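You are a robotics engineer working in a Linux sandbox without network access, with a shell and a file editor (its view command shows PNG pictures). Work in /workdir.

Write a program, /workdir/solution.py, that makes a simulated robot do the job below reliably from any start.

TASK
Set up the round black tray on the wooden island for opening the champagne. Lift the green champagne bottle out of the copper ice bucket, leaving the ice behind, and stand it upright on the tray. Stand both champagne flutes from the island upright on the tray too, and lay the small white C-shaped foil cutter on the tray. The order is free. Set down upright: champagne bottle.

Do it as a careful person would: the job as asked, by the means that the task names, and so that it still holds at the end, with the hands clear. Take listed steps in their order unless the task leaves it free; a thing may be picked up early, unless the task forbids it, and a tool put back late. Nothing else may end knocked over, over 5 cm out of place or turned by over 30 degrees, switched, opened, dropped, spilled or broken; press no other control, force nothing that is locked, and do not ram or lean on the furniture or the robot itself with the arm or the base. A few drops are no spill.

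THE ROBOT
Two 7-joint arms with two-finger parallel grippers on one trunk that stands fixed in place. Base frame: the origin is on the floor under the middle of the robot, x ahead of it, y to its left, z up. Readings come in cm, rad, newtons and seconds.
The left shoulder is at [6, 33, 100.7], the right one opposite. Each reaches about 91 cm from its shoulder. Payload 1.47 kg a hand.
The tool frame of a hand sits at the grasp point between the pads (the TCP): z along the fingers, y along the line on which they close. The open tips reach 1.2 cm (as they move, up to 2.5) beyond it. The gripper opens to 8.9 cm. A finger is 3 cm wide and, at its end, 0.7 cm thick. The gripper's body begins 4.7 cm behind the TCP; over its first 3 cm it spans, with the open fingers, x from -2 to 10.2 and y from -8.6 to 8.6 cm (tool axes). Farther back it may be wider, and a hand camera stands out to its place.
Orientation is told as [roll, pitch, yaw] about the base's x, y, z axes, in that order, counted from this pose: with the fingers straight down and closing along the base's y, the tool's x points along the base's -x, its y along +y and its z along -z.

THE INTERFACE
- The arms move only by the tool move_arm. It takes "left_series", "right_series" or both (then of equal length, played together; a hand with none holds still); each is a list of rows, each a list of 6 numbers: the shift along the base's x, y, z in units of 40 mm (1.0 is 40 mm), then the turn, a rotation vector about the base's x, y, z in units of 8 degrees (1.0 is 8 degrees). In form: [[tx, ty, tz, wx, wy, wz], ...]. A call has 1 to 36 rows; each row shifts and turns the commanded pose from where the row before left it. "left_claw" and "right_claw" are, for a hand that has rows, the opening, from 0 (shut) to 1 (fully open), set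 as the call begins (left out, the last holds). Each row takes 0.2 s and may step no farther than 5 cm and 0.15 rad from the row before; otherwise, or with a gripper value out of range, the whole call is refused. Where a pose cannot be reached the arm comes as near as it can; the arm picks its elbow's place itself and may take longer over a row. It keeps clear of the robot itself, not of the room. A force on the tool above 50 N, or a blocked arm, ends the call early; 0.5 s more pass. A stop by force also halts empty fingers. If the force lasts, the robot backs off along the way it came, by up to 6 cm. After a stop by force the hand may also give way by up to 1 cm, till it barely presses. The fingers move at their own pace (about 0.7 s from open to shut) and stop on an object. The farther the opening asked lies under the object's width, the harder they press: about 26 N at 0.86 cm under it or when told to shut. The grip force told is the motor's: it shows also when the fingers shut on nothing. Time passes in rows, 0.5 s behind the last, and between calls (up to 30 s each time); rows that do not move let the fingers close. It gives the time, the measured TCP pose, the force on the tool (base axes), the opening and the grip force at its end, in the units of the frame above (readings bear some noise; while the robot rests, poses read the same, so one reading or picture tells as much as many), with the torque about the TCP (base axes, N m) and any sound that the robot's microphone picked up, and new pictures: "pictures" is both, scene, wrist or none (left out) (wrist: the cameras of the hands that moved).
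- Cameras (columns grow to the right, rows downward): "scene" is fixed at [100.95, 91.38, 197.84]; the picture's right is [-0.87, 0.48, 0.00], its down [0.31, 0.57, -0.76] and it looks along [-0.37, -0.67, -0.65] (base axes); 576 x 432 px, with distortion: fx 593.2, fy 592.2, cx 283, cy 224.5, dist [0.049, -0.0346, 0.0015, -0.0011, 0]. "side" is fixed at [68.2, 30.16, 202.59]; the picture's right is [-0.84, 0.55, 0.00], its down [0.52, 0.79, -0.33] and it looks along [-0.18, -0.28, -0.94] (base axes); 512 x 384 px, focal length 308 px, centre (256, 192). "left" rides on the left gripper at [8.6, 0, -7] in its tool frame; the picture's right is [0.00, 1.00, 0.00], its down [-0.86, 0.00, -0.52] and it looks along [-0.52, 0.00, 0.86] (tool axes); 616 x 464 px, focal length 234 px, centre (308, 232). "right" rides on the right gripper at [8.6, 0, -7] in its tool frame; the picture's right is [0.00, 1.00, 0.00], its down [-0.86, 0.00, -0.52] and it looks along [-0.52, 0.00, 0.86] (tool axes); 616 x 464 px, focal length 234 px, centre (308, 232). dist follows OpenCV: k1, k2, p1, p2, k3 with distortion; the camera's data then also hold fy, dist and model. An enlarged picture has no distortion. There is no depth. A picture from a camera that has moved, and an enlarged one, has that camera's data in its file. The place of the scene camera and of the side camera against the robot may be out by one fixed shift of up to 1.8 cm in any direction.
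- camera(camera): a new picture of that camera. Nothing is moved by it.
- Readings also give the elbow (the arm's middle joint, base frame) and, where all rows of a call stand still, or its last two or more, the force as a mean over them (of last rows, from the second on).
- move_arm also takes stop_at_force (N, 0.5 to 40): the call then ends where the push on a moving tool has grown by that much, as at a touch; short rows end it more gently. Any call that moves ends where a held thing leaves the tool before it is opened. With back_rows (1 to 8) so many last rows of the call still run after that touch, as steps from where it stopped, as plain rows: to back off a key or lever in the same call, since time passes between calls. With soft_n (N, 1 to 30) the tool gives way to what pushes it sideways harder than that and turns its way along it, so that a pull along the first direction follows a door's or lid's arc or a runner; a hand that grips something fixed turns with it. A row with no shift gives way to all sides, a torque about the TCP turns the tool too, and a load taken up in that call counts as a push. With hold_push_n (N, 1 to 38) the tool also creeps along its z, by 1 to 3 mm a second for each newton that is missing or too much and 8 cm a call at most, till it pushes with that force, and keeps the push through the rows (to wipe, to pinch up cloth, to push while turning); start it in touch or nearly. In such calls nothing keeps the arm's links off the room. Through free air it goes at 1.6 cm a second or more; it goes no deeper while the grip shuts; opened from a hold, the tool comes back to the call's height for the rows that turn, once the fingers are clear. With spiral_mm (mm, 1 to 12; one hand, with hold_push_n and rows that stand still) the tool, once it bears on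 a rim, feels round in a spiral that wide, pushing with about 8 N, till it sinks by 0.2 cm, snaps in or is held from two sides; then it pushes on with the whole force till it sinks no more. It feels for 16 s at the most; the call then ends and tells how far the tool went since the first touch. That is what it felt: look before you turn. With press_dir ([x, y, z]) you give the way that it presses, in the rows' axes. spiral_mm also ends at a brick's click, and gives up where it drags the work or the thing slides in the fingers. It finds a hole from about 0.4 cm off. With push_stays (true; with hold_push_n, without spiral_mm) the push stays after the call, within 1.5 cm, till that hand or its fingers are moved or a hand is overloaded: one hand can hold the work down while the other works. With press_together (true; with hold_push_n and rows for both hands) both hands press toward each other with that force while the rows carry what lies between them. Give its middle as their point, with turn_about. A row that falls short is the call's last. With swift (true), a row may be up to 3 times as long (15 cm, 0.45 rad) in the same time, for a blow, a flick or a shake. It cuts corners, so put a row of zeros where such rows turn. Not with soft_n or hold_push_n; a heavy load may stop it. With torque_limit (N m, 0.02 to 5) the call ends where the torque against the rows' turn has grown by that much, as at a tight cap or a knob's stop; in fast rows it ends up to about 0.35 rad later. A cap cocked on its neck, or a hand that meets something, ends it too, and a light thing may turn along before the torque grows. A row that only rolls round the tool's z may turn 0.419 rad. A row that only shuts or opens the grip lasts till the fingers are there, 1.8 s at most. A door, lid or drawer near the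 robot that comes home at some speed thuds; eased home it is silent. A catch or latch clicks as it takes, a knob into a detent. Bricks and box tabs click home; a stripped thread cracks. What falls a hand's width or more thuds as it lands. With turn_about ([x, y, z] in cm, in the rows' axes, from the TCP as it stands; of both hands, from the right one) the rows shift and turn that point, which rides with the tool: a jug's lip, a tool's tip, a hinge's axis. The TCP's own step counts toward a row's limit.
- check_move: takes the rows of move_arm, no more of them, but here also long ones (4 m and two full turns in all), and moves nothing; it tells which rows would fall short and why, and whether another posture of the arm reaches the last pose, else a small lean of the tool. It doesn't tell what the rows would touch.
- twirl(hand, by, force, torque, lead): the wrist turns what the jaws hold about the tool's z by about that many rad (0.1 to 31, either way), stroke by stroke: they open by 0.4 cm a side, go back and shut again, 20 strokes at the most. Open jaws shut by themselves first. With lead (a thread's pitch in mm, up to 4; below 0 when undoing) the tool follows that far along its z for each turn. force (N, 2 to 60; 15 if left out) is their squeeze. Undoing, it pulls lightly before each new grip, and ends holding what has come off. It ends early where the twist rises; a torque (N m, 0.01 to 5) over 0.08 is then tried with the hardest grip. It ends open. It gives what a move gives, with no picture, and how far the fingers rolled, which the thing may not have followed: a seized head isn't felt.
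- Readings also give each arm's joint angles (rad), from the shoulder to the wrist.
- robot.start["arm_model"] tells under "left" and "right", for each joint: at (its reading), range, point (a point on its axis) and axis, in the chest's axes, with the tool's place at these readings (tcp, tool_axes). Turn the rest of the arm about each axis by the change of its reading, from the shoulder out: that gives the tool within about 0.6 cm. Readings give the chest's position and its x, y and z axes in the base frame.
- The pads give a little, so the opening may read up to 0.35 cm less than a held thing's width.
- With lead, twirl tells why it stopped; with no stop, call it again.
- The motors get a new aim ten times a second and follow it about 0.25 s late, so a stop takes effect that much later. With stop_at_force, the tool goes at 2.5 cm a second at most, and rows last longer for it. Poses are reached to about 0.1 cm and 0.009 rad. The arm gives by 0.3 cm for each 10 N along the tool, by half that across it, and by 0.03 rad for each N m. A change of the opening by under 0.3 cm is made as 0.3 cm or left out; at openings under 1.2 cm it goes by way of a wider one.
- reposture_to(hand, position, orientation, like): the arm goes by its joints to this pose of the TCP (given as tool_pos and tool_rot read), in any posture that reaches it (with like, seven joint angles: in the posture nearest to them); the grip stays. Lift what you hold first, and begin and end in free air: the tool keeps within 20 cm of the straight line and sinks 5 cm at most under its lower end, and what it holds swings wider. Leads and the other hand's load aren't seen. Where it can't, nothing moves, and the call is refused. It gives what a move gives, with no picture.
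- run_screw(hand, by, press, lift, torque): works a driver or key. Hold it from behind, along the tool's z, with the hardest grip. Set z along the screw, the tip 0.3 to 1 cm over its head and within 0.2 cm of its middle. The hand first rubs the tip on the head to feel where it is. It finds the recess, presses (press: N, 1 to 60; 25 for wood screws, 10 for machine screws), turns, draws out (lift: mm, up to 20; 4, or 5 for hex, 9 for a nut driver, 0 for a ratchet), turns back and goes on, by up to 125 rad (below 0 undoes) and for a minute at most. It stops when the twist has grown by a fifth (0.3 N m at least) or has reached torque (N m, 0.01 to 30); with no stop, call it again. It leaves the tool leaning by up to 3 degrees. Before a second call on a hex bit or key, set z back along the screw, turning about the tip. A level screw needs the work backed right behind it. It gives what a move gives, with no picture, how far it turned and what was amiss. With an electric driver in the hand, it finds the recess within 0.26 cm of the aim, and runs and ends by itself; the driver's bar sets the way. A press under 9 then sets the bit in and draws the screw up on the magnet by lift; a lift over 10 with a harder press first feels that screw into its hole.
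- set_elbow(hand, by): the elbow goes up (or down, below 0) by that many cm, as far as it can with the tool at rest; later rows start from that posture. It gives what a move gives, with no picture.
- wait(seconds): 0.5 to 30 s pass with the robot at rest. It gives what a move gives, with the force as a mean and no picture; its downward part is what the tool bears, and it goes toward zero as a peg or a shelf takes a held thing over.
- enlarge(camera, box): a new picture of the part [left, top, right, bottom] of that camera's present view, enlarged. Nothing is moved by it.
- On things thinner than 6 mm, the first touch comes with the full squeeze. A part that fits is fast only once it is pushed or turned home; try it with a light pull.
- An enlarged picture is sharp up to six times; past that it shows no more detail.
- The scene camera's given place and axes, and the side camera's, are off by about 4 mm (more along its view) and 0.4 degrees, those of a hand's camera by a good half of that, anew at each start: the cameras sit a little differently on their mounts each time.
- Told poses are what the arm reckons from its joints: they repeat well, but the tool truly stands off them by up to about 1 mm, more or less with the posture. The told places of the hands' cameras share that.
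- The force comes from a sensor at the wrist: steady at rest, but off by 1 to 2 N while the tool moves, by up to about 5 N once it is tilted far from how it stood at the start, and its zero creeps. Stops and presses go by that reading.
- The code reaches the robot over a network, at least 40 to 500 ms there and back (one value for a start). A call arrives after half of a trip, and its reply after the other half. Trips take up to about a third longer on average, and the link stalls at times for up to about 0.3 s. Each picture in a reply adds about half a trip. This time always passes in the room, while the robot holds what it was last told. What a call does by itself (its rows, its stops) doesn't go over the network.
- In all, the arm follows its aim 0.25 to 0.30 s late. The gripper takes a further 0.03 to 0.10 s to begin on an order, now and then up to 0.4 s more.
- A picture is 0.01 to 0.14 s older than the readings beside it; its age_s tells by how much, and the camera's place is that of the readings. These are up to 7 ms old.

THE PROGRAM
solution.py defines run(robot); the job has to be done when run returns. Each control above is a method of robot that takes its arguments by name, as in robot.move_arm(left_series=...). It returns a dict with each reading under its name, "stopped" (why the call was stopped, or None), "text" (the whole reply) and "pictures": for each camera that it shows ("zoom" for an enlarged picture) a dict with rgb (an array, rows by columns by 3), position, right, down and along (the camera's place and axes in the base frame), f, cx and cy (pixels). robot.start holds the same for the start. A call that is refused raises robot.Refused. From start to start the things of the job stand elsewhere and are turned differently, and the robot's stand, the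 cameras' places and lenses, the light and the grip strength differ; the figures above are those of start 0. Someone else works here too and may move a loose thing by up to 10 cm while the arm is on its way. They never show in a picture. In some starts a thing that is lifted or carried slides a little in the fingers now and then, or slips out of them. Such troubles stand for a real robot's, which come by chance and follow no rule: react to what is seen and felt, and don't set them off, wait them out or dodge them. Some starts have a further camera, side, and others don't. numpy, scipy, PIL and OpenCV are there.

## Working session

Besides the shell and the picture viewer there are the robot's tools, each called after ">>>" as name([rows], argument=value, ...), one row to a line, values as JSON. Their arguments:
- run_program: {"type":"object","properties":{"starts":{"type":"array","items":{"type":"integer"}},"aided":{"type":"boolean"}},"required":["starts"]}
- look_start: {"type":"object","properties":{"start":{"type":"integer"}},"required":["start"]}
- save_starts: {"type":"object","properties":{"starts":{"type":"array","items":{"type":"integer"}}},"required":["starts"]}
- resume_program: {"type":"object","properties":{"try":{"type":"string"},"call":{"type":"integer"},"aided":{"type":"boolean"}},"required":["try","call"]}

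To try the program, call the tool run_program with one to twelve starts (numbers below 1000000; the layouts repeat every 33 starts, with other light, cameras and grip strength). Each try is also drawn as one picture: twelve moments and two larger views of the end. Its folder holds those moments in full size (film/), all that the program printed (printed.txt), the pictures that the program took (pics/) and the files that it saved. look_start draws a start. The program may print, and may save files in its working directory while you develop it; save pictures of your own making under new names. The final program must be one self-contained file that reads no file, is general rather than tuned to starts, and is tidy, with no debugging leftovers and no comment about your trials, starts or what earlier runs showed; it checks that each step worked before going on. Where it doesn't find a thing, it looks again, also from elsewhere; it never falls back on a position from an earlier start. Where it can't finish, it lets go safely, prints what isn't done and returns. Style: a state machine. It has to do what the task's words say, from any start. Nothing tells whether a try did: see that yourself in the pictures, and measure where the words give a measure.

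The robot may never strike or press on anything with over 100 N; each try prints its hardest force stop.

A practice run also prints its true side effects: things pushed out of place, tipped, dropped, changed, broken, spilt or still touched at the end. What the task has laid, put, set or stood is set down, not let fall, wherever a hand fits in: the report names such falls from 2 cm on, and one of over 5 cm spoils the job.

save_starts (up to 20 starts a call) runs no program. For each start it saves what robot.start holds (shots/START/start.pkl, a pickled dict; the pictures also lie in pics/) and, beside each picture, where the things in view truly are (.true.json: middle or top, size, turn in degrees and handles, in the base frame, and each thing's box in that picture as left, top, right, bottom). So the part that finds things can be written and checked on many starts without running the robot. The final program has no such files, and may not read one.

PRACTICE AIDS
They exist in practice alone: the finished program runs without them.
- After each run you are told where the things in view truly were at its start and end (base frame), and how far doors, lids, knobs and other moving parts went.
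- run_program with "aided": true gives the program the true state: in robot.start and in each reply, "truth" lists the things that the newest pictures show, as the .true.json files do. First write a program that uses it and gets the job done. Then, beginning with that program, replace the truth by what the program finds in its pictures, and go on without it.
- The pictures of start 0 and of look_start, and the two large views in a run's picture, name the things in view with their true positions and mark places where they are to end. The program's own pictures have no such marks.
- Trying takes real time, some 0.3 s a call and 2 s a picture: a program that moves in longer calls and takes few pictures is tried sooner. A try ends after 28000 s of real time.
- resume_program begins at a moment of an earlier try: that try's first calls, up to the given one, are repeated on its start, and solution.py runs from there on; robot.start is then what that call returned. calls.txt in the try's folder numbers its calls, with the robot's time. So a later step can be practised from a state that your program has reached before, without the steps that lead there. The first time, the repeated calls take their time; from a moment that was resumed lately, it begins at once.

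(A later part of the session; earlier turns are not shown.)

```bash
        return self.table() + TRAY_FLOOR * (apart(place, self.tray.place) < TRAY_INSIDE)

    def in_bucket(self, thing):
        return thing.kind is BOTTLE and thing.place[2] > self.table() + 4

    def note(self, thing, place):
        if thing is self.tray and thing.place is not None:
            for rider in filter(self.on_tray, self.known(self.thing if self.holding else None)):
                rider.place[:2] += place[:2] - thing.place[:2]
        thing.place, thing.seen = place, True
        if self.in_bucket(thing):
            self.bucket = place.copy()

    def identify(self, views):
        """Searches the whole work space; tells whether everything was found."""
        for thing in self.things:
            thing.seen = False
        best = seek(views, TRAY, (62, -4, 87, 0), (40, 46, 15), 2)[0]
        if best.score < CERTAIN:
            return False
        self.note(self.tray, best.place)
        for kind, rise in ((BOTTLE, 6), (FLUTE, 0), (CUTTER, 0)):
            for find in seek(views, kind, (62, -5, self.table() + rise, 0), (44, 65, rise), 5):
                open_ones = [thing for thing in self.things if thing.kind is kind and not thing.seen]
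                if open_ones and find.score > CERTAIN:
                    self.note(min(open_ones, key=lambda t: 30 if t.place is None else apart(t.place, find.place)),
                              find.place)
        return all(thing.seen for thing in self.things)

    def track(self, view):
        """Follows the things that are no longer where they were; tells whether there were any."""
        changed = False
        for thing in [self.tray] + self.known(self.thing if self.holding else None):
            kind = thing.kind
            if not view.shows(thing.place, kind.marks):
                continue
            here = refine([view], kind.score, thing.place, (MOVED, MOVED, 0.5, 0.3 * (kind is CUTTER)), 0.4)
            if here.score > CLEAR:
                continue
            twins = [other.place for other in self.known(thing) if other.kind is kind]
            for find in seek([view], kind, thing.place, (MOST_MOVED, MOST_MOVED, 0), 3):
                if find.score > max(CLEAR, 2 * here.score) and all(apart(find.place, twin) > 5 for twin in twins):
                    self.note(thing, find.place)
                    changed = True
                    break
        return changed

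    def measure(self, views):
        """Fits the chosen thing closely; tells whether the newest view shows it there."""
        kind = self.thing.kind
        place = refine(views, kind.score, self.thing.place, (MOVED, MOVED, 1.2, 0.3 * (kind is CUTTER)), 0.3).place
        if refine(views[-1:], kind.score, place, (0.3, 0.3, 0, 0), 0.15).score < FAINT:
            return False
        self.note(self.thing, place)
        return True

    def measure_held_flute(self, view):
        """Updates how far below the fingers the flute's foot hangs; tells whether it hangs upright."""
        pose = self.arm.pose()
        find = refine([view], View.flute, held_place(pose, self.grip) - (0, 0, 1.8, 0), (1.2, 1.2, 3.0, 0), 0.25)
        if find.score > FAINT:
            self.grip[2] = pose[2] - find.place[2]
        return find.score > FAINT

    def gripped(self):
        low, high = self.thing.kind.gaps
        return low < self.arm.gap() < high

    def hangs_well(self, view):
        """Tells whether the lifted thing is still in the hand about as it was taken."""
        well = self.gripped()
        if self.thing.kind is BOTTLE:
            well = well and self.arm.support() < self.unloaded - 6
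        if self.thing.kind is FLUTE:
            well = well and self.measure_held_flute(view) and self.grip[2] < self.first_height + MOST_SLIDE
        self.thing.place = held_place(self.arm.pose(), self.grip)
        return well

    # Planning

    def hazard(self, arm, poses, gap, but=None, loaded=False):
        """Cost of poses that strain the arm or bring it, or its load, near to a thing."""
        centres, radii = arm.body(poses, gap)
        if loaded and self.thing.kind.posts:
            drops = np.arange(0, self.grip[2] - 3, 3.5)
            centres = np.concatenate([centres, poses[..., None, :3] - drops[:, None] * [0, 0, 1]], -2)
            radii = np.r_[radii, np.full(len(drops), self.thing.kind.foot)]
        posts = [(*thing.place[:2], radius, thing.place[2] + height)
                 for thing in self.known(but) for radius, height in thing.kind.posts]
        if self.bucket is not None:
            posts.append((*self.bucket[:2], BUCKET_RADIUS, self.table() + BUCKET_HEIGHT))
        room = clearance(centres, radii, posts)
        return 0.2 * np.maximum(5 - room, 0) ** 2 + 30 * np.maximum(1 - room, 0) + arm.strain(poses)

    def entry_hazard(self, arm, thing, poses):
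        return sum(weight * self.hazard(arm, stand_off(thing.kind, poses, share), thing.kind.opening, thing)
                   for share, weight in ((0, 1.0), (0.5, 0.3), (1, 1.0)))

    def route(self, goal):
        """A path of the working hand to the goal, bent through two points to keep clear of the things."""
        start, random = self.arm.pose(), np.random.default_rng(0)
        best = np.linspace(start, goal, 4)
        spread = (10, 10, 0, 0.2, 0) if self.holding else (10, 10, 8, 0.2, 0.15)
        for scale in (1.0, 1.0, 0.6, 0.4, 0.25):
            paths = np.tile(best, (60, 1, 1))
            paths[1:, 1:3] += scale * random.normal(size=(59, 2, 5)) * spread
            paths[..., 2] = np.maximum(paths[..., 2], min(start[2], goal[2]))
            paths[..., 4] = np.clip(paths[..., 4], min(start[4], goal[4]), max(start[4], goal[4], 1.0))
            poses = np.concatenate(np.linspace(paths[:, :-1], paths[:, 1:], 9), axis=1)
            hazard = self.hazard(self.arm, poses, self.arm.gap(), self.thing if self.holding else None, self.holding)
            length = np.linalg.norm(np.diff(paths, axis=1) * (1, 1, 1, 15, 15), axis=2).sum(1)
            best = paths[np.argmin(hazard.max(1) + 2 * hazard.mean(1) + 0.03 * length)]
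        return best

    def wished_spots(self, kind):
        away = unit(self.tray.place[:2] - self.left.shoulder[:2])
        return self.tray.place[:2] + np.array(kind.spots) @ [away, (-away[1], away[0])]

    def plan_grip(self, arm, thing):
        """The best grip on a thing, and its cost."""
        kind, straight = thing.kind, arm.bearing(thing.place) - thing.place[3]
        if kind is CUTTER:
            twists = wrapped(np.array([0, 0, np.pi, np.pi]) - straight)
            grips = columns((0.6, 0.6, -0.6, -0.6), (2.2, -2.2, 2.2, -2.2), FINGERTIP, straight + twists, QUARTER)
            to_tray = apart(hand_pose(thing.place, grips), self.tray.place)
            cost = 0.3 * twists ** 2 + 0.5 * np.maximum(6 - np.abs(to_tray - TRAY.foot), 0) ** 2
        else:
            pitches = (0.0, 0.1) if kind is BOTTLE else (0.6, 0.9, 0.75, 0.45, 0.35, 0.25, 0.15, 0.05)
            twists, pitch = [values.ravel() for values in np.meshgrid(np.arange(-8, 9) * 0.15, pitches)]
            depth, height = (0.0, NECK_HEIGHT) if kind is BOTTLE else (0.5, BOWL_HEIGHT)
            grips = columns(-depth * np.cos(pitch), 0, height + depth * np.sin(pitch), straight + twists, pitch)
            cost = 3 * twists ** 2 + 4 * (pitch - pitches[0]) ** 2
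        for spot in self.wished_spots(kind):
            over_spot = columns(*spot, self.table() + CARRY_HEIGHT + grips[:, 2], arm.bearing(spot), grips[:, 4])
            cost = cost + arm.strain(over_spot)
        cost = cost + self.entry_hazard(arm, thing, hand_pose(thing.place, grips))
        return grips[cost.argmin()], cost.min()

    def crowding(self, places):
        """How far the held thing, standing at these places, would reach into the room of the others."""
        return sum(np.maximum(self.thing.kind.foot + other.kind.foot + 1.5 - apart(places, other.place), 0)
                   for other in self.known(self.thing))

    def plan_spot(self):
        """The hand's pose that stands the held thing on a free spot of the tray."""
        kind = self.thing.kind
        wished = self.wished_spots(kind)
        offsets = np.mgrid[-10:11:2, -10:11:2].reshape(2, -1).T
        spots = np.vstack([wished, self.tray.place[:2] + offsets[np.hypot(*offsets.T) < TRAY_SPOTS]])[:, None]
        twists = np.arange(-6, 7) * (0.4 if kind is CUTTER else 0.15)
        yaws = self.arm.bearing(spots) + twists - self.grip[3]
        poses = hand_pose(columns(spots[..., 0], spots[..., 1], self.table() + TRAY_FLOOR, yaws), self.grip)
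        liking = (0.15 * apart(spots, wished) ** 2 + 3 * np.arange(len(wished))).min(1, keepdims=True)
        cost = (liking + 30 * self.crowding(spots) + (0.3 if kind is CUTTER else 3) * twists ** 2
                + self.entry_hazard(self.arm, self.thing, poses))
        return poses.reshape(-1, 5)[cost.argmin()]

    def can_stand(self, place):
        return (abs(apart(place, self.tray.place) - TRAY.foot + 0.5) > self.thing.kind.foot + 1.5
                and not self.crowding(place)
                and (self.bucket is None or apart(place, self.bucket) > BUCKET_RADIUS + self.thing.kind.foot))

    # Moves that several states share

    def move_both(self, paths):
        self.link.play({arm.hand: arm.rows(path, 3.2) for arm, path in zip(self.arms, paths)})
        for arm, path in zip(self.arms, paths):
            arm.confirm(path[-1])

    def park(self):
        if self.tray.place is not None:
            self.arm.move(*self.route(self.arm.lookout(TRAY_LOOKOUT))[1:], step=3.0)

    def lower(self, floor):
        """Lowers the held thing toward a floor until it stands; tells whether it touched."""
        height = self.arm.pose()[2] - self.grip[2] - floor
        if height > CARRY_HEIGHT + 1:
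            self.arm.move(shifted(self.arm.pose(), up=CARRY_HEIGHT - height))
        return self.arm.feel(-min(height, CARRY_HEIGHT + 1) - 2.0, self.thing.kind.touch)

    def take_weight_off(self):
        for _ in range(8):
            if self.arm.support() > self.unloaded - 1.0:
                break
            self.arm.move(shifted(self.arm.pose(), up=-0.2))

    def seat_under_hood(self):
        """Slides loose fingers up the neck to the foil hood, so that the bottle has no room to slip down."""
        self.arm.set_gap(self.arm.gap() + 0.3)
        touched = self.arm.feel(2.8, 3.0, step=0.15)
        if touched:
            self.arm.set_gap(BOTTLE.squeeze)
            self.grip[2] = UNDER_HOOD
        return touched

    # States

    def unfold(self):
        """Raises both hands above all things before they turn."""
        paths = []
        for arm in self.arms:
            pose, goal = arm.pose(), arm.lookout(NEAR_LOOKOUT)
            risen = np.r_[0.9 * pose[:2] + 0.1 * arm.shoulder[:2], goal[2] - 0.5, pose[3:]]
            paths.append([risen, np.r_[goal[:3], pose[3:]]])
        self.move_both(paths)
        return self.survey

    def survey(self):
        """Looks from lookout after lookout until everything is found."""
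        self.park()
        views = []
        for number, lookouts in enumerate((NEAR_LOOKOUT, WIDE_LOOKOUT, TRAY_LOOKOUT) + SPARE_LOOKOUTS):
            self.move_both([[arm.lookout(lookouts)] for arm in self.arms])
            views += [arm.view() for arm in self.arms]
            if number >= 2 and self.identify(views):
                break
        self.move_both([[arm.lookout(TRAY_LOOKOUT)] for arm in self.arms])
        self.inspected = True
        return self.choose if self.tray.place is not None else self.finish

    def choose(self):
        """The bottle comes first, then whatever is easiest to get at."""
        waiting = [thing for thing in self.known()
                   if thing.seen and not self.on_tray(thing) and thing.tries < MOST_TRIES]
        if not waiting:
            return self.finish if self.inspected else self.survey
        arm = self.right if waiting[0].kind is BOTTLE else self.left
        if arm is not self.arm:
            self.park()
        self.arm = arm
        self.thing = waiting[0] if arm is self.right else min(waiting, key=lambda thing: (
            self.plan_grip(arm, thing)[1] + 0.05 * apart(thing.place, arm.shoulder) * (thing.kind is FLUTE)))
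        self.thing.tries += 1
        self.inspected = False
        return self.approach

    def approach(self):
        """Brings the open hand in front of the thing, with looks on the way."""
        self.grip, _ = self.plan_grip(self.arm, self.thing)
        if abs(self.arm.gap() - self.thing.kind.opening) > 0.3:
            self.arm.set_gap(self.thing.kind.opening)
        for leg in legs(self.route(stand_off(self.thing.kind, hand_pose(self.thing.place, self.grip))), 16):
            self.arm.move(*leg, step=3.0)
            if self.track(self.arm.view()):
                return self.approach
        return self.close_in

    def close_in(self):
        """Goes round the thing in short steps, measuring it before each."""
        kind, start, views = self.thing.kind, self.arm.pose(), []
        for share in (0.7, 0.4, 0.0):
            views.append(self.arm.view())
            changed = self.track(views[-1])
            if changed or not self.measure(views):
                self.arm.move(start)
                return self.choose if changed or len(views) > 1 else self.survey
            last = 0.25 if kind is CUTTER else 0.0
            self.arm.move(stand_off(kind, hand_pose(self.thing.place, self.grip), max(share, last)))
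        return self.grasp

    def grasp(self):
        kind, arm = self.thing.kind, self.arm
        self.unloaded = arm.support()
        if kind is CUTTER:
            if not arm.feel(-5.0, 4.0):
                return self.release
            self.thing.place[2] = arm.pose()[2] - FINGERTIP
            arm.move(shifted(arm.pose(), up=0.25))
            self.grip[2] = FINGERTIP + 0.25
        arm.set_gap(kind.squeeze)
        taken = self.gripped()
        if taken and kind is BOTTLE:
            taken = self.seat_under_hood() and self.gripped()
        if taken and kind is FLUTE:
            taken = self.measure_held_flute(arm.view())
        if not taken:
            return self.release
        place = self.thing.place = held_place(arm.pose(), self.grip)
        if not self.in_bucket(self.thing):
            self.tray.place[2] += place[2] - self.ground(place)
        self.carry_z = self.table() + (BUCKET_HEIGHT + 3 if self.in_bucket(self.thing) else CARRY_HEIGHT)
        self.holding, self.trail, self.first_height = True, [place], self.grip[2]
        return self.lift

    def lift(self):
        pose = self.arm.pose()
        self.arm.move(shifted(pose, up=2.0), step=0.6)
        self.arm.move(np.r_[pose[:2], self.carry_z + self.grip[2], pose[3:]], step=1.5)
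        return self.carry if self.hangs_well(self.arm.view()) else self.put_back

    def carry(self):
        """Carries the thing over its spot, checking the hold and the tray after each short leg."""
        watcher = self.left if self.arm is self.right else self.right
        self.track(watcher.view())
        goal = self.plan_spot()
        goal[2] = self.arm.pose()[2]
        for leg in legs(self.route(goal), 9):
            leg[:, 2] = self.carry_z + self.grip[2]
            self.arm.move(*leg)
            view = self.arm.view()
            if not self.hangs_well(view):
                return self.put_back
            self.trail.append(self.thing.place)
            if self.track(view):
                return self.carry
        return self.carry if self.track(watcher.view()) else self.set_down

    def set_down(self):
        floor = self.table() + TRAY_FLOOR
        touched = self.lower(floor)
        if not self.gripped():
            return self.release
        if not touched or self.arm.pose()[2] - self.grip[2] > floor + 1.6:
            self.thing.tries += 1
            self.arm.move(np.r_[self.arm.pose()[:2], self.carry_z + self.grip[2], self.arm.pose()[3:]])
            return self.carry if self.thing.tries < MOST_TRIES else self.put_back
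        self.take_weight_off()
        return self.release

    def put_back(self):
        """Stands a badly held thing on the nearest clear ground of the way it came, to take it anew."""
        if not self.gripped():
            return self.release
        place = held_place(self.arm.pose(), self.grip)
        while apart(place, self.trail[0]) > 1 and not self.can_stand(place):
            place = self.trail.pop() if len(self.trail) > 1 else self.trail[0]
            self.arm.move(hand_pose(np.r_[place[:2], self.carry_z, place[3]], self.grip), step=1.5)
        if self.lower(self.trail[0][2] if apart(place, self.trail[0]) <= 1 else self.ground(place)):
            self.take_weight_off()
        return self.release

    def release(self):
        """Opens the hand, draws it back and looks where the thing stands."""
        kind, arm = self.thing.kind, self.arm
        if self.holding:
            place = self.thing.place = held_place(arm.pose(), self.grip)
            place[2] = self.trail[0][2] if apart(place, self.trail[0]) < 3 else self.ground(place)
            if kind is BOTTLE and self.gripped():
                arm.set_gap(arm.gap() + 0.5)
                arm.move(shifted(arm.pose(), up=-0.8), step=0.3)
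        self.holding = False
        arm.set_gap(kind.opening)
        arm.move(stand_off(kind, arm.pose()))
        view = arm.view()
        self.track(view)
        return self.choose if self.measure([view]) else self.survey

    def recover(self):
        """Goes on after a move that was stopped."""
        self.troubles += 1
        if self.troubles > MOST_TROUBLES:
            return self.finish
        if self.holding:
            return self.put_back
        return self.survey if self.thing is None else self.choose

    def finish(self):
        """Leaves nothing in the hands and tells what is not done."""
        if self.holding and self.arm.feel(-30.0, self.thing.kind.touch):
            self.arm.set_gap(self.thing.kind.opening)
            self.arm.feel(10.0, 10.0)
        undone = [thing.kind.name for thing in self.things if not (thing.seen and self.on_tray(thing))]
        print('Not seen on the tray: ' + ', '.join(undone) if undone else 'The tray is set up.')


def run(robot):
    job = Job(robot)
    state, steps = job.unfold, 0
    while state:
        steps += 1
        try:
            state = state() if steps < MOST_STEPS else job.finish()
        except (Stuck, robot.Refused) as trouble:
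            print(f'Trouble in {state.__name__}: {trouble}')
            state = job.recover if steps < MOST_STEPS else None
E
cat > dev/harness.py <<'E'


# ======== development harness (not part of the final program) ========
import sys as _sys, pickle as _pickle, time as _time, traceback as _tb
np.set_printoptions(precision=2, suppress=True, linewidth=200)
_S = {'tag': 'start', 'truth': [], 'log': [], 'notes': []}
_NAMES = {'flute': 'champagne flute', 'bottle': 'champagne bottle', 'tray': 'round tray', 'foil cutter': 'foil cutter'}
def _err(kind, place):
    out = []
    for t in _S['truth']:
        if t['name'] == _NAMES[kind.name]:
            a = np.radians(t['yaw']); c = np.array(t['centre'][:2])
            if kind is CUTTER: c = c + 1.3 * direction(a - QUARTER) + 0.5 * direction(a)
            out.append(np.r_[place[:2] - c, place[2] - t['foot_top_z'][0], wrapped(place[3] - a) * (kind is CUTTER), t['tilt']])
    return min(out, key=lambda e: np.hypot(*e[:2])) if out else None
class _Proxy:
    def __init__(s, robot): s.r, s.start, s.Refused, s.now = robot, robot.start, robot.Refused, robot.start; s.keep(robot.start)
    def keep(s, reply):
        for c, p in (reply.get('pictures') or {}).items():
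            if c not in ('left', 'right'): continue
            _S['truth'] = reply.get('truth') or _S['truth']
            q = dict(p, cam=c, tag=_S['tag'], truth=reply.get('truth'), now={k: v for k, v in s.now.items() if k.startswith(('left_', 'right_', 'clock')) and 'joints allow' not in k})
            q['png'] = cv2.imencode('.png', q.pop('rgb'))[1]; _S['log'].append(q); print('    pic', len(_S['log']) - 1, c)
    def __getattr__(s, name):
        def call(**a):
            r = getattr(s.r, name)(**a)
            if 'clock' in r and name != 'camera':
                s.now = r
                ex = [l[:150] for l in r['text'].split('\n') if not l.startswith(('left_', 'right_', 'chest', 'clock', 'stops so')) and 'joints allow' not in l]
                if any('heard' in l for l in ex): _S['notes'].append(_S['tag'] + ':' + [l for l in ex if 'heard' in l][0][6:])
                for h in ('left', 'right'):
                    if h + '_series' in a:
                        print(f"    t={r['clock']} {h[0]} p={r[h+'_tool_pos']} F={r[h+'_ft_force']} gap={r[h+'_finger_gap']} g={r[h+'_gripper_force']} q={np.array(r[h+'_joint angles'])} el={np.round(r[h+'_elbow'])} {ex or ''}")
            s.keep(r)
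            return r
        return call
def _wrap_state(name):
    f = getattr(Job, name)
    def g(self):
        _S['tag'] = (self.thing.kind.name.split()[-1] + ' ' if self.thing else '') + name
        print('STATE', _S['tag'])
        if name in ('put_back', 'recover'): _S['notes'].append(_S['tag'])
        out = f(self)
        if name in ('grasp', 'close_in', 'set_down', 'release') and out is not None and out.__name__ != {'grasp': 'lift', 'close_in': 'grasp', 'set_down': 'release', 'release': 'choose'}[name]:
            _S['notes'].append(_S['tag'] + '->' + out.__name__)
        return out
    g.__name__ = name
    setattr(Job, name, g)
for _n in 'unfold survey choose approach close_in grasp lift carry set_down put_back release recover finish'.split(): _wrap_state(_n)
def _wrap(owner, name, after):
    f = owner[name] if isinstance(owner, dict) else getattr(owner, name)
    def g(*a, **k):
        out = f(*a, **k); after(out, *a); return out
    owner.__setitem__(name, g) if isinstance(owner, dict) else setattr(owner, name, g)
_wrap(Job, 'note', lambda o, s, t, p: print('  NOTE', _S['tag'], '|', t.kind.name, p, 'err', _err(t.kind, p)))
_wrap(Job, 'track', lambda o, s, v: o and (print('  MOVED'), _S['notes'].append('moved@' + _S['tag'])))
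_wrap(Job, 'hangs_well', lambda o, s, v: print('  HANGS', s.thing.kind.name, o, 'slide %.2f' % (s.grip[2] - s.first_height), 'err', _err(s.thing.kind, s.thing.place)))
_wrap(Job, 'plan_grip', lambda o, s, a, t: print('  PLAN', t.kind.name, hand_pose(t.place, o[0]), 'twist %.2f cost %.1f' % (hand_pose(t.place, o[0])[3] - a.bearing(t.place), o[1])))
_wrap(Job, 'plan_spot', lambda o, s: print('  SPOT', o, 'twist %.2f hazard %.1f' % (o[3] - s.arm.bearing(o), s.entry_hazard(s.arm, s.thing, o)), held_place(o, s.grip)[:2] - s.tray.place[:2]))
_wrap(Job, 'route', lambda o, s, g: print('  ROUTE hazard %.1f' % s.hazard(s.arm, resampled(o, np.linspace(0, 1, 40)), s.arm.gap(), s.thing if s.holding else None, s.holding).max(), o[1:].ravel()))
_wrap(globals(), 'seek', lambda o, v, k, *a: len(v) > 1 and print('  SEEK', k.name, len(v), [(np.round(f.place[:3]).astype(int).tolist(), round(f.score, 2)) for f in o]))
_wrap(globals(), 'refine', lambda o, v, sc, c, r, st: st in (0.15, 0.25) and print('  FIT', _S['tag'], '%.2f' % o.score))
_run = run
def run(robot):
    out = _sys.stdout; _sys.stdout = open('debug.txt', 'w')
    try:
        _run(_Proxy(robot))
    except Exception:
        _tb.print_exc(file=out)
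    finally:
        _pickle.dump(_S['log'], open('log.pkl', 'wb'))
        _sys.stdout.close(); _sys.stdout = out
        print([l.strip()[:130] for l in open('debug.txt') if l.startswith(('Trouble', 'Not', 'The'))][-4:], '; '.join(_S['notes'])[:500])
E
cat > dev/build.sh <<'E'
cat /workdir/dev/core.py /workdir/dev/harness.py > /workdir/solution.py
E
sh dev/build.sh; python3 -c "
import solution, pickle
from solution import *
class R: start=pickle.load(open('shots/0/start.pkl','rb'))
j=Job(R)
for a in j.arms: print(a.roll_sign,a.pose(),a.lookout(NEAR_LOOKOUT))
R.start=pickle.load(open('shots/30/start.pkl','rb'));j=Job(R)
for a in j.arms: print(a.roll_sign,a.pose(), R.start['arm_model'][a.hand]['axis'][6])
"
```

```text
1.0 [ 34.12  19.22 122.88  -3.14   1.57] [ 32.87  30.29 131.    -0.1    1.57]
-1.0 [ 37.45 -11.53 122.93   3.14   1.57] [ 32.87 -30.31 131.     0.1    1.57]
1.0 [ 32.58  21.71 122.88  -3.14   1.57] [0.0002, -0.0006, 1.0]
-1.0 [ 38.76 -56.04 122.84  -3.14   1.57] [0.0003, 0.0002, -1.0]
```

>>> run_program(starts=[0,23,3], aided=true)

```text
start 0: the program ran to its end; ended at 236 s after 153 calls; force stops 0; side effects: none; picture: runs/012_start0/film.png
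truly, at the start (base frame, cm): champagne bottle middle [62.1, -34.0, 112.0], turned 90.0 degrees; round tray middle [74.0, 5.0, 89.2], turned 90.0 degrees; foil cutter middle [54.8, 19.3, 88.6], turned 90.0 degrees; champagne flute middle [56.0, 39.0, 102.3], turned -168.0 degrees; champagne flute middle [75.4, 37.4, 102.3], turned -120.0 degrees; foil hood middle [62.6, -33.9, 127.3], turned 90.0 degrees; right bucket ring handle middle [63.0, -22.2, 103.3], turned to 0.1 degrees (shut 0.0, open 150.0); ice cube middle [56.0, -34.1, 93.6], turned 99.0 degrees; foil cutter jaw middle [57.8, 18.9, 88.6], turned to -0.0 degrees (shut 0.0, open 22.0); copper ice bucket middle [62.2, -34.3, 99.3], turned 86.0 degrees; ice cube middle [57.1, -37.7, 94.8], turned -170.0 degrees
truly, at the end (base frame, cm): champagne bottle middle [72.0, -5.1, 103.4], turned 106.0 degrees; round tray middle [74.0, 5.0, 89.2], turned 90.0 degrees; foil cutter middle [62.2, 6.0, 89.0], turned 74.0 degrees; champagne flute middle [82.8, 5.2, 102.7], turned 148.0 degrees; champagne flute middle [75.2, 14.8, 102.7], turned -138.0 degrees; right bucket ring handle middle [63.0, -22.2, 103.3], turned to 0.1 degrees (shut 0.0, open 150.0)
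truly, parts that move: right bucket ring handle turns from 0 (shut) to 150 (open) degrees: 0.1 at the start, 0.1 to 0.1 on the way, 0.1 at the end; foil cutter jaw turns from 0 (shut) to 22 (open) degrees: -0 at the start, -0 to -0 on the way, -0 at the end; left bucket ring handle turns from 0 (shut) to 150 (open) degrees: -0.1 at the start, -0.1 to -0.1 on the way, -0.1 at the end; right island drawer slides from 0 (shut) to 330 (open) mm: 0 at the start, 0 to 0 on the way, 0 at the end
['The tray is set up.']

start 23: the program ran to its end; ended at 208 s after 157 calls; force stops 0; side effects: none; picture: runs/012_start23/film.png
truly, at the start (base frame, cm): champagne bottle middle [37.1, -49.0, 112.0], turned 90.0 degrees; round tray middle [49.0, -10.0, 89.2], turned 90.0 degrees; foil cutter middle [27.4, -2.4, 88.6], turned 79.0 degrees; champagne flute middle [32.7, 17.8, 102.3], turned -158.0 degrees; champagne flute middle [75.2, 14.4, 102.3], turned 67.0 degrees; right bucket ring handle middle [38.1, -37.2, 103.3], turned to 0.1 degrees (shut 0.0, open 150.0); foil hood middle [37.6, -48.9, 127.3], turned 90.0 degrees; foil cutter jaw middle [30.3, -3.4, 88.6], turned to -0.0 degrees (shut 0.0, open 22.0); ice cube middle [32.9, -45.1, 94.8], turned -168.0 degrees; copper ice bucket middle [37.2, -49.3, 99.3], turned 86.0 degrees; ice cube middle [31.0, -49.1, 93.6], turned 99.0 degrees
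truly, at the end (base frame, cm): champagne bottle middle [43.3, -17.8, 103.4], turned 143.0 degrees; round tray middle [49.0, -10.0, 89.2], turned 90.0 degrees; foil cutter middle [37.3, -7.2, 89.0], turned 48.0 degrees; champagne flute middle [58.7, -11.8, 102.7], turned -178.0 degrees; champagne flute middle [53.9, -1.1, 102.7], turned 46.0 degrees; foil hood middle [43.5, -17.4, 118.7], turned 143.0 degrees; right bucket ring handle middle [38.1, -37.2, 103.3], turned to 0.1 degrees (shut 0.0, open 150.0); copper ice bucket middle [37.2, -49.3, 99.3], turned 86.0 degrees
truly, parts that move: right bucket ring handle turns from 0 (shut) to 150 (open) degrees: 0.1 at the start, 0.1 to 0.1 on the way, 0.1 at the end; foil cutter jaw turns from 0 (shut) to 22 (open) degrees: -0 at the start, -0 to -0 on the way, -0 at the end; right island drawer slides from 0 (shut) to 330 (open) mm: 0 at the start, 0 to 0 on the way, 0 at the end
['The tray is set up.']

start 3: the program ran to its end; ended at 264 s after 187 calls; force stops 0; side effects: none; picture: runs/012_start3/film.png
truly, at the start (base frame, cm): champagne bottle middle [57.0, -44.0, 112.0], turned 90.0 degrees; round tray middle [69.0, -5.0, 89.2], turned 90.0 degrees; foil cutter middle [60.8, 31.2, 88.6], turned -84.0 degrees; champagne flute middle [59.2, 21.2, 102.3], turned -85.0 degrees; champagne flute middle [76.0, 25.8, 102.3], turned -118.0 degrees; right bucket ring handle middle [58.0, -32.2, 103.3], turned to 0.1 degrees (shut 0.0, open 150.0); foil hood middle [57.6, -43.9, 127.3], turned 90.0 degrees; ice cube middle [56.0, -37.8, 94.8], turned -169.0 degrees; copper ice bucket middle [57.2, -44.3, 99.3], turned 86.0 degrees; foil cutter jaw middle [57.8, 31.3, 88.6],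 turned to -0.0 degrees (shut 0.0, open 22.0); ice cube middle [51.0, -44.1, 93.6], turned 99.0 degrees; ice cube middle [60.4, -38.7, 94.4], turned 155.0 degrees
truly, at the end (base frame, cm): champagne bottle middle [66.4, -13.9, 103.4], turned 121.0 degrees; round tray middle [69.0, -5.0, 89.2], turned 90.0 degrees; foil cutter middle [58.6, -1.3, 89.0], turned 18.0 degrees; champagne flute middle [79.0, -4.7, 102.7], turned -119.0 degrees; champagne flute middle [71.7, 5.0, 102.7], turned -134.0 degrees; foil hood middle [66.8, -13.6, 118.7], turned 121.0 degrees; right bucket ring handle middle [58.0, -32.2, 103.3], turned to 0.1 degrees (shut 0.0, open 150.0)
truly, parts that move: right bucket ring handle turns from 0 (shut) to 150 (open) degrees: 0.1 at the start, 0.1 to 0.1 on the way, 0.1 at the end; foil cutter jaw turns from 0 (shut) to 22 (open) degrees: -0 at the start, -0 to -0 on the way, -0 at the end; left bucket ring handle turns from 0 (shut) to 150 (open) degrees: -0.1 at the start, -0.1 to -0.1 on the way, -0.1 at the end; right island drawer slides from 0 (shut) to 330 (open) mm: 0 at the start, 0 to 0 on the way, 0 at the end
['The tray is set up.'] flute put_back; flute put_back
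```

View /workdir/runs/012_start3/film.png

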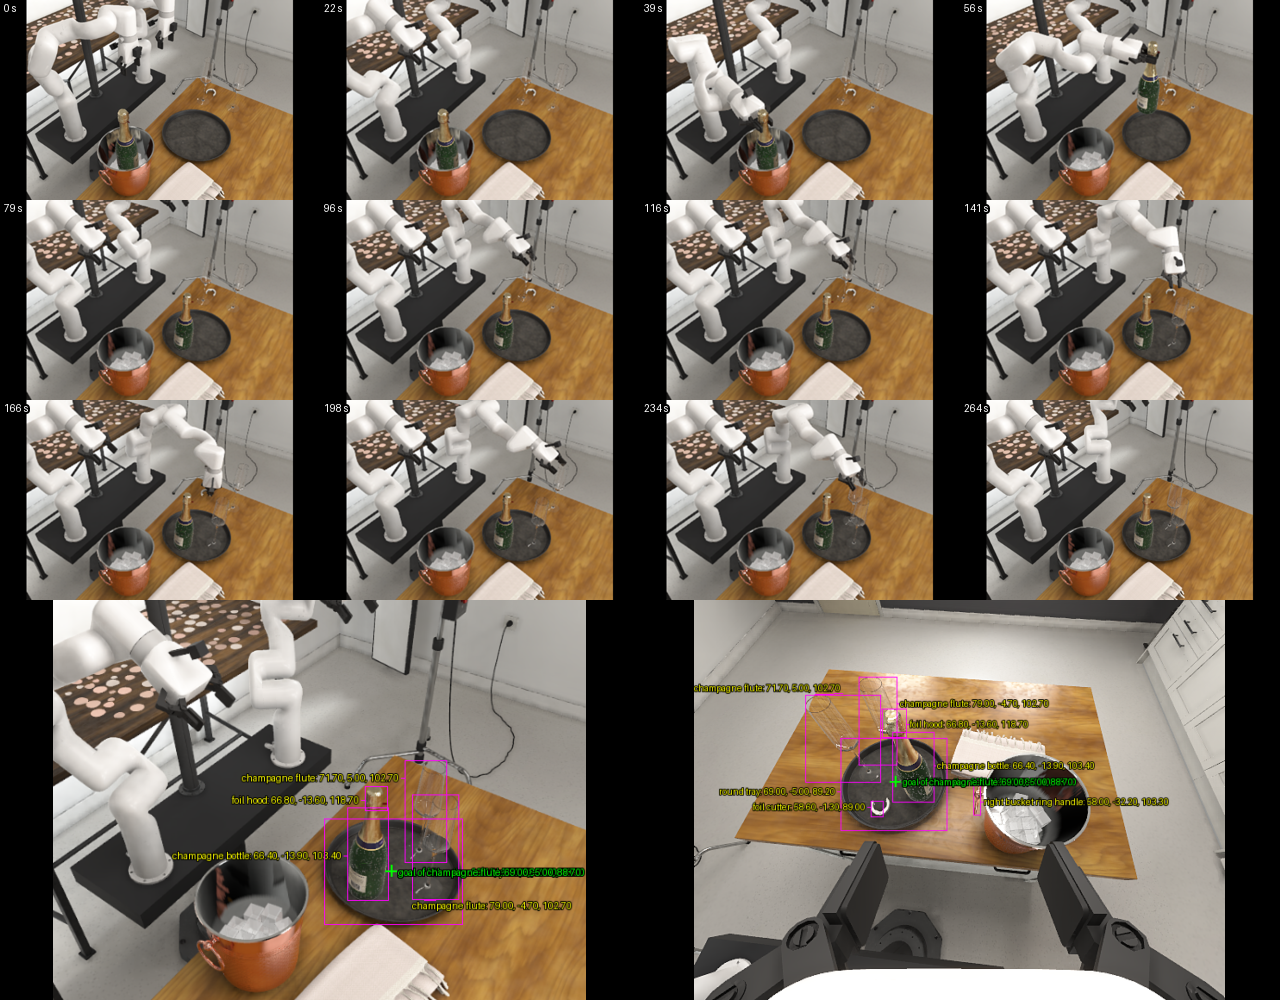

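```bash
cd /workdir; grep -vE "^    (pic|t=)" runs/012_start3/debug.txt | cut -c1-170 | grep -v ROUTE | head -120
```

```text
STATE unfold
STATE survey
  SEEK tray 6 [([69, -5, 88], 2.37), ([81, -19, 71], 0.4)]
  NOTE survey | tray [69.25 -4.7  87.85  0.  ] err [ 0.25  0.3  -0.15 -0.    0.  ]
  SEEK bottle 6 [([57, -44, 97], 1.27), ([63, -47, 86], 0.27)]
  NOTE survey | bottle [ 56.91 -44.06  96.95   0.  ] err [-0.09 -0.06 -0.05 -0.    0.  ]
  SEEK flute 6 [([76, 26, 88], 1.1), ([60, 21, 88], 1.04), ([48, -2, 88], 0.32), ([50, 5, 88], 0.26), ([20, -68, 88], 0.2)]
  NOTE survey | flute [76.23 26.23 87.85  0.  ] err [ 0.23  0.43 -0.15  0.    0.  ]
  NOTE survey | flute [59.55 21.47 87.85  0.  ] err [ 0.35  0.27 -0.15  0.    0.  ]
  SEEK foil cutter 6 [([60, 31, 88], 1.45), ([63, 34, 88], 0.2), ([77, -61, 88], -0.21), ([91, -32, 88], -0.24), ([86, 5, 88], -0.32)]
  NOTE survey | foil cutter [60.1  31.06 87.85 -1.48] err [ 0.54  0.49 -0.15 -0.01  0.  ]
STATE choose
STATE bottle approach
  PLAN bottle [ 56.91 -44.06 122.35  -0.21   0.1 ] twist 0.00 cost 0.0
STATE bottle close_in
  FIT bottle close_in 0.75
  NOTE bottle close_in | bottle [ 57.03 -44.13  96.83   0.  ] err [ 0.03 -0.13 -0.17 -0.    0.  ]
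  FIT bottle close_in 0.62
  NOTE bottle close_in | bottle [ 57.08 -44.13  96.78   0.  ] err [ 0.08 -0.13 -0.22 -0.    0.  ]
  FIT bottle close_in 0.48
  NOTE bottle close_in | bottle [ 56.96 -44.13  96.83   0.  ] err [-0.04 -0.13 -0.17 -0.    0.  ]
STATE bottle grasp
STATE bottle lift
  HANGS bottle True slide 0.00 err [-0.17  0.04  0.12 -0.    0.  ]
STATE bottle carry
  SPOT [ 66.54 -14.14 114.85   0.3    0.1 ] twist 0.00 hazard 0.0 [-2.72 -9.44]
  HANGS bottle True slide 0.00 err [-0.24 -0.09  0.02 -0.    1.  ]
  HANGS bottle True slide 0.00 err [-0.16 -0.12  0.13 -0.    1.  ]
  HANGS bottle True slide 0.00 err [-0.14  0.   -0.01 -0.    0.  ]
  HANGS bottle True slide 0.00 err [-0.08 -0.28  0.07 -0.    1.  ]
STATE bottle set_down
STATE bottle release
  FIT bottle release 0.70
  NOTE bottle release | bottle [ 66.61 -14.03  88.15   0.52] err [ 0.21 -0.13 -0.25 -0.    0.  ]
STATE bottle choose
  PLAN flute [ 75.85  26.38 113.13  -0.4    0.6 ] twist -0.30 cost 1.3
  PLAN flute [ 59.11  21.57 113.07  -0.21   0.45] twist 0.00 cost 0.1
  PLAN foil cutter [62.34 30.66 90.35  1.66  1.57] twist 1.70 cost 127.9
STATE flute approach
  PLAN flute [ 59.11  21.57 113.07  -0.21   0.45] twist 0.00 cost 0.1
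STATE flute close_in
  FIT flute close_in 0.48
  NOTE flute close_in | flute [59.6 21.3 87.5  0. ] err [ 0.4  0.1 -0.5  0.   0. ]
  FIT flute close_in 0.51
  NOTE flute close_in | flute [59.6  21.25 87.66  0.  ] err [ 0.4   0.05 -0.34  0.    0.  ]
  FIT flute close_in 0.51
  NOTE flute close_in | flute [59.55 21.3  87.76  0.  ] err [ 0.35  0.1  -0.24  0.    0.  ]
STATE flute grasp
  FIT flute grasp 0.50
STATE flute lift
  FIT flute lift 0.56
  HANGS flute False slide 1.55 err [ 0.2  -0.01 -0.28  0.    0.  ]
STATE flute put_back
STATE flute release
  FIT flute release 0.48
  NOTE flute release | flute [59.55 21.25 87.96 -0.  ] err [ 0.25  0.15 -0.04  0.    0.  ]
STATE flute choose
  PLAN flute [ 75.85  26.38 113.13  -0.4    0.6 ] twist -0.30 cost 1.2
  PLAN flute [ 59.11  21.34 113.18  -0.22   0.45] twist 0.00 cost 0.1
  PLAN foil cutter [62.34 30.66 90.35  1.66  1.57] twist 1.70 cost 114.6
STATE flute approach
  PLAN flute [ 59.11  21.34 113.18  -0.22   0.45] twist 0.00 cost 0.1
STATE flute close_in
  FIT flute close_in 0.50
  NOTE flute close_in | flute [59.68 21.12 87.41 -0.  ] err [ 0.38  0.02 -0.59  0.    0.  ]
  FIT flute close_in 0.51
  NOTE flute close_in | flute [59.6  21.2  87.56 -0.  ] err [ 0.3   0.1  -0.44  0.    0.  ]
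  FIT flute close_in 0.53
  NOTE flute close_in | flute [59.55 21.25 87.66 -0.  ] err [ 0.25  0.15 -0.34  0.    0.  ]
STATE flute grasp
  FIT flute grasp 0.50
STATE flute lift
  FIT flute lift 0.50
  HANGS flute True slide 0.01 err [ 0.25  0.01 -0.21  0.    0.  ]
STATE flute carry
  SPOT [ 78.93  -4.39 113.29  -0.78   0.45] twist -0.30 hazard 0.0 [10.  0.]
  FIT flute carry 0.48
  HANGS flute True slide 0.10 err [ 0.19  0.02 -0.38  0.    0.  ]
  FIT flute carry 0.53
  HANGS flute True slide 0.01 err [ 0.27 -0.03 -0.24  0.    0.  ]
  FIT flute carry 0.46
  HANGS flute True slide 0.39 err [ 0.22 -0.25 -0.45  0.    0.  ]
  FIT flute carry 0.47
  HANGS flute True slide 0.55 err [ 0.19 -0.12 -0.33  0.    1.  ]
STATE flute set_down
STATE flute release
  FIT flute release 0.52
  NOTE flute release | flute [79.34 -4.82 88.17 -0.56] err [ 0.34 -0.12 -0.23  0.    0.  ]
STATE flute choose
  PLAN flute [ 75.78  26.27 113.07  -0.1    0.45] twist 0.00 cost 0.1
  PLAN foil cutter [62.34 30.66 90.35 -1.48  1.57] twist -1.45 cost 0.6
STATE cutter approach
  PLAN foil cutter [62.34 30.66 90.35 -1.48  1.57] twist -1.45 cost 0.6
STATE cutter close_in
  FIT cutter close_in 0.61
  NOTE cutter close_in | foil cutter [60.04 30.34 88.7  -1.48] err [ 0.48 -0.23  0.7  -0.01  0.  ]
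  FIT cutter close_in 0.60
  NOTE cutter close_in | foil cutter [60.04 30.34 88.62 -1.46] err [ 0.48 -0.23  0.62  0.01  0.  ]
  FIT cutter close_in 0.59
  NOTE cutter close_in | foil cutter [60.04 30.39 88.39 -1.48] err [ 0.48 -0.18  0.39 -0.01  0.  ]
STATE cutter grasp
STATE cutter lift
  HANGS foil cutter True slide 0.00 err [ 0.3  -0.13 -0.11 -0.08  0.  ]
STATE cutter carry
  SPOT [59.64  0.22 91.06  0.22  1.57] twist 0.77 hazard 0.1 [-9.71  2.65]
  HANGS foil cutter True slide 0.00 err [ 0.28  0.01 -0.12 -0.07  0.  ]
  HANGS foil cutter True slide 0.00 err [ 0.25  0.13 -0.14 -0.08  0.  ]
  HANGS foil cutter True slide 0.00 err [ 0.17  0.2  -0.08 -0.08  0.  ]
  HANGS foil cutter True slide 0.00 err [ 0.13  0.29 -0.08 -0.08  0.  ]
  HANGS foil cutter True slide 0.00 err [-0.01  0.32 -0.06 -0.08  0.  ]
STATE cutter set_down
STATE cutter release
  FIT cutter release 0.60
  NOTE cutter release | foil cutter [59.61 -1.98 88.88  0.34] err [0.13 0.4  0.48 0.03 0.  ]
STATE cutter choose
  PLAN flute [ 75.78  26.27 113.07  -0.1    0.45] twist 0.00 cost 0.1
STATE flute approach
  PLAN flute [ 75.78  26.27 113.07  -0.1    0.45] twist 0.00 cost 0.1
STATE flute close_in
  FIT flute close_in 0.57
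```

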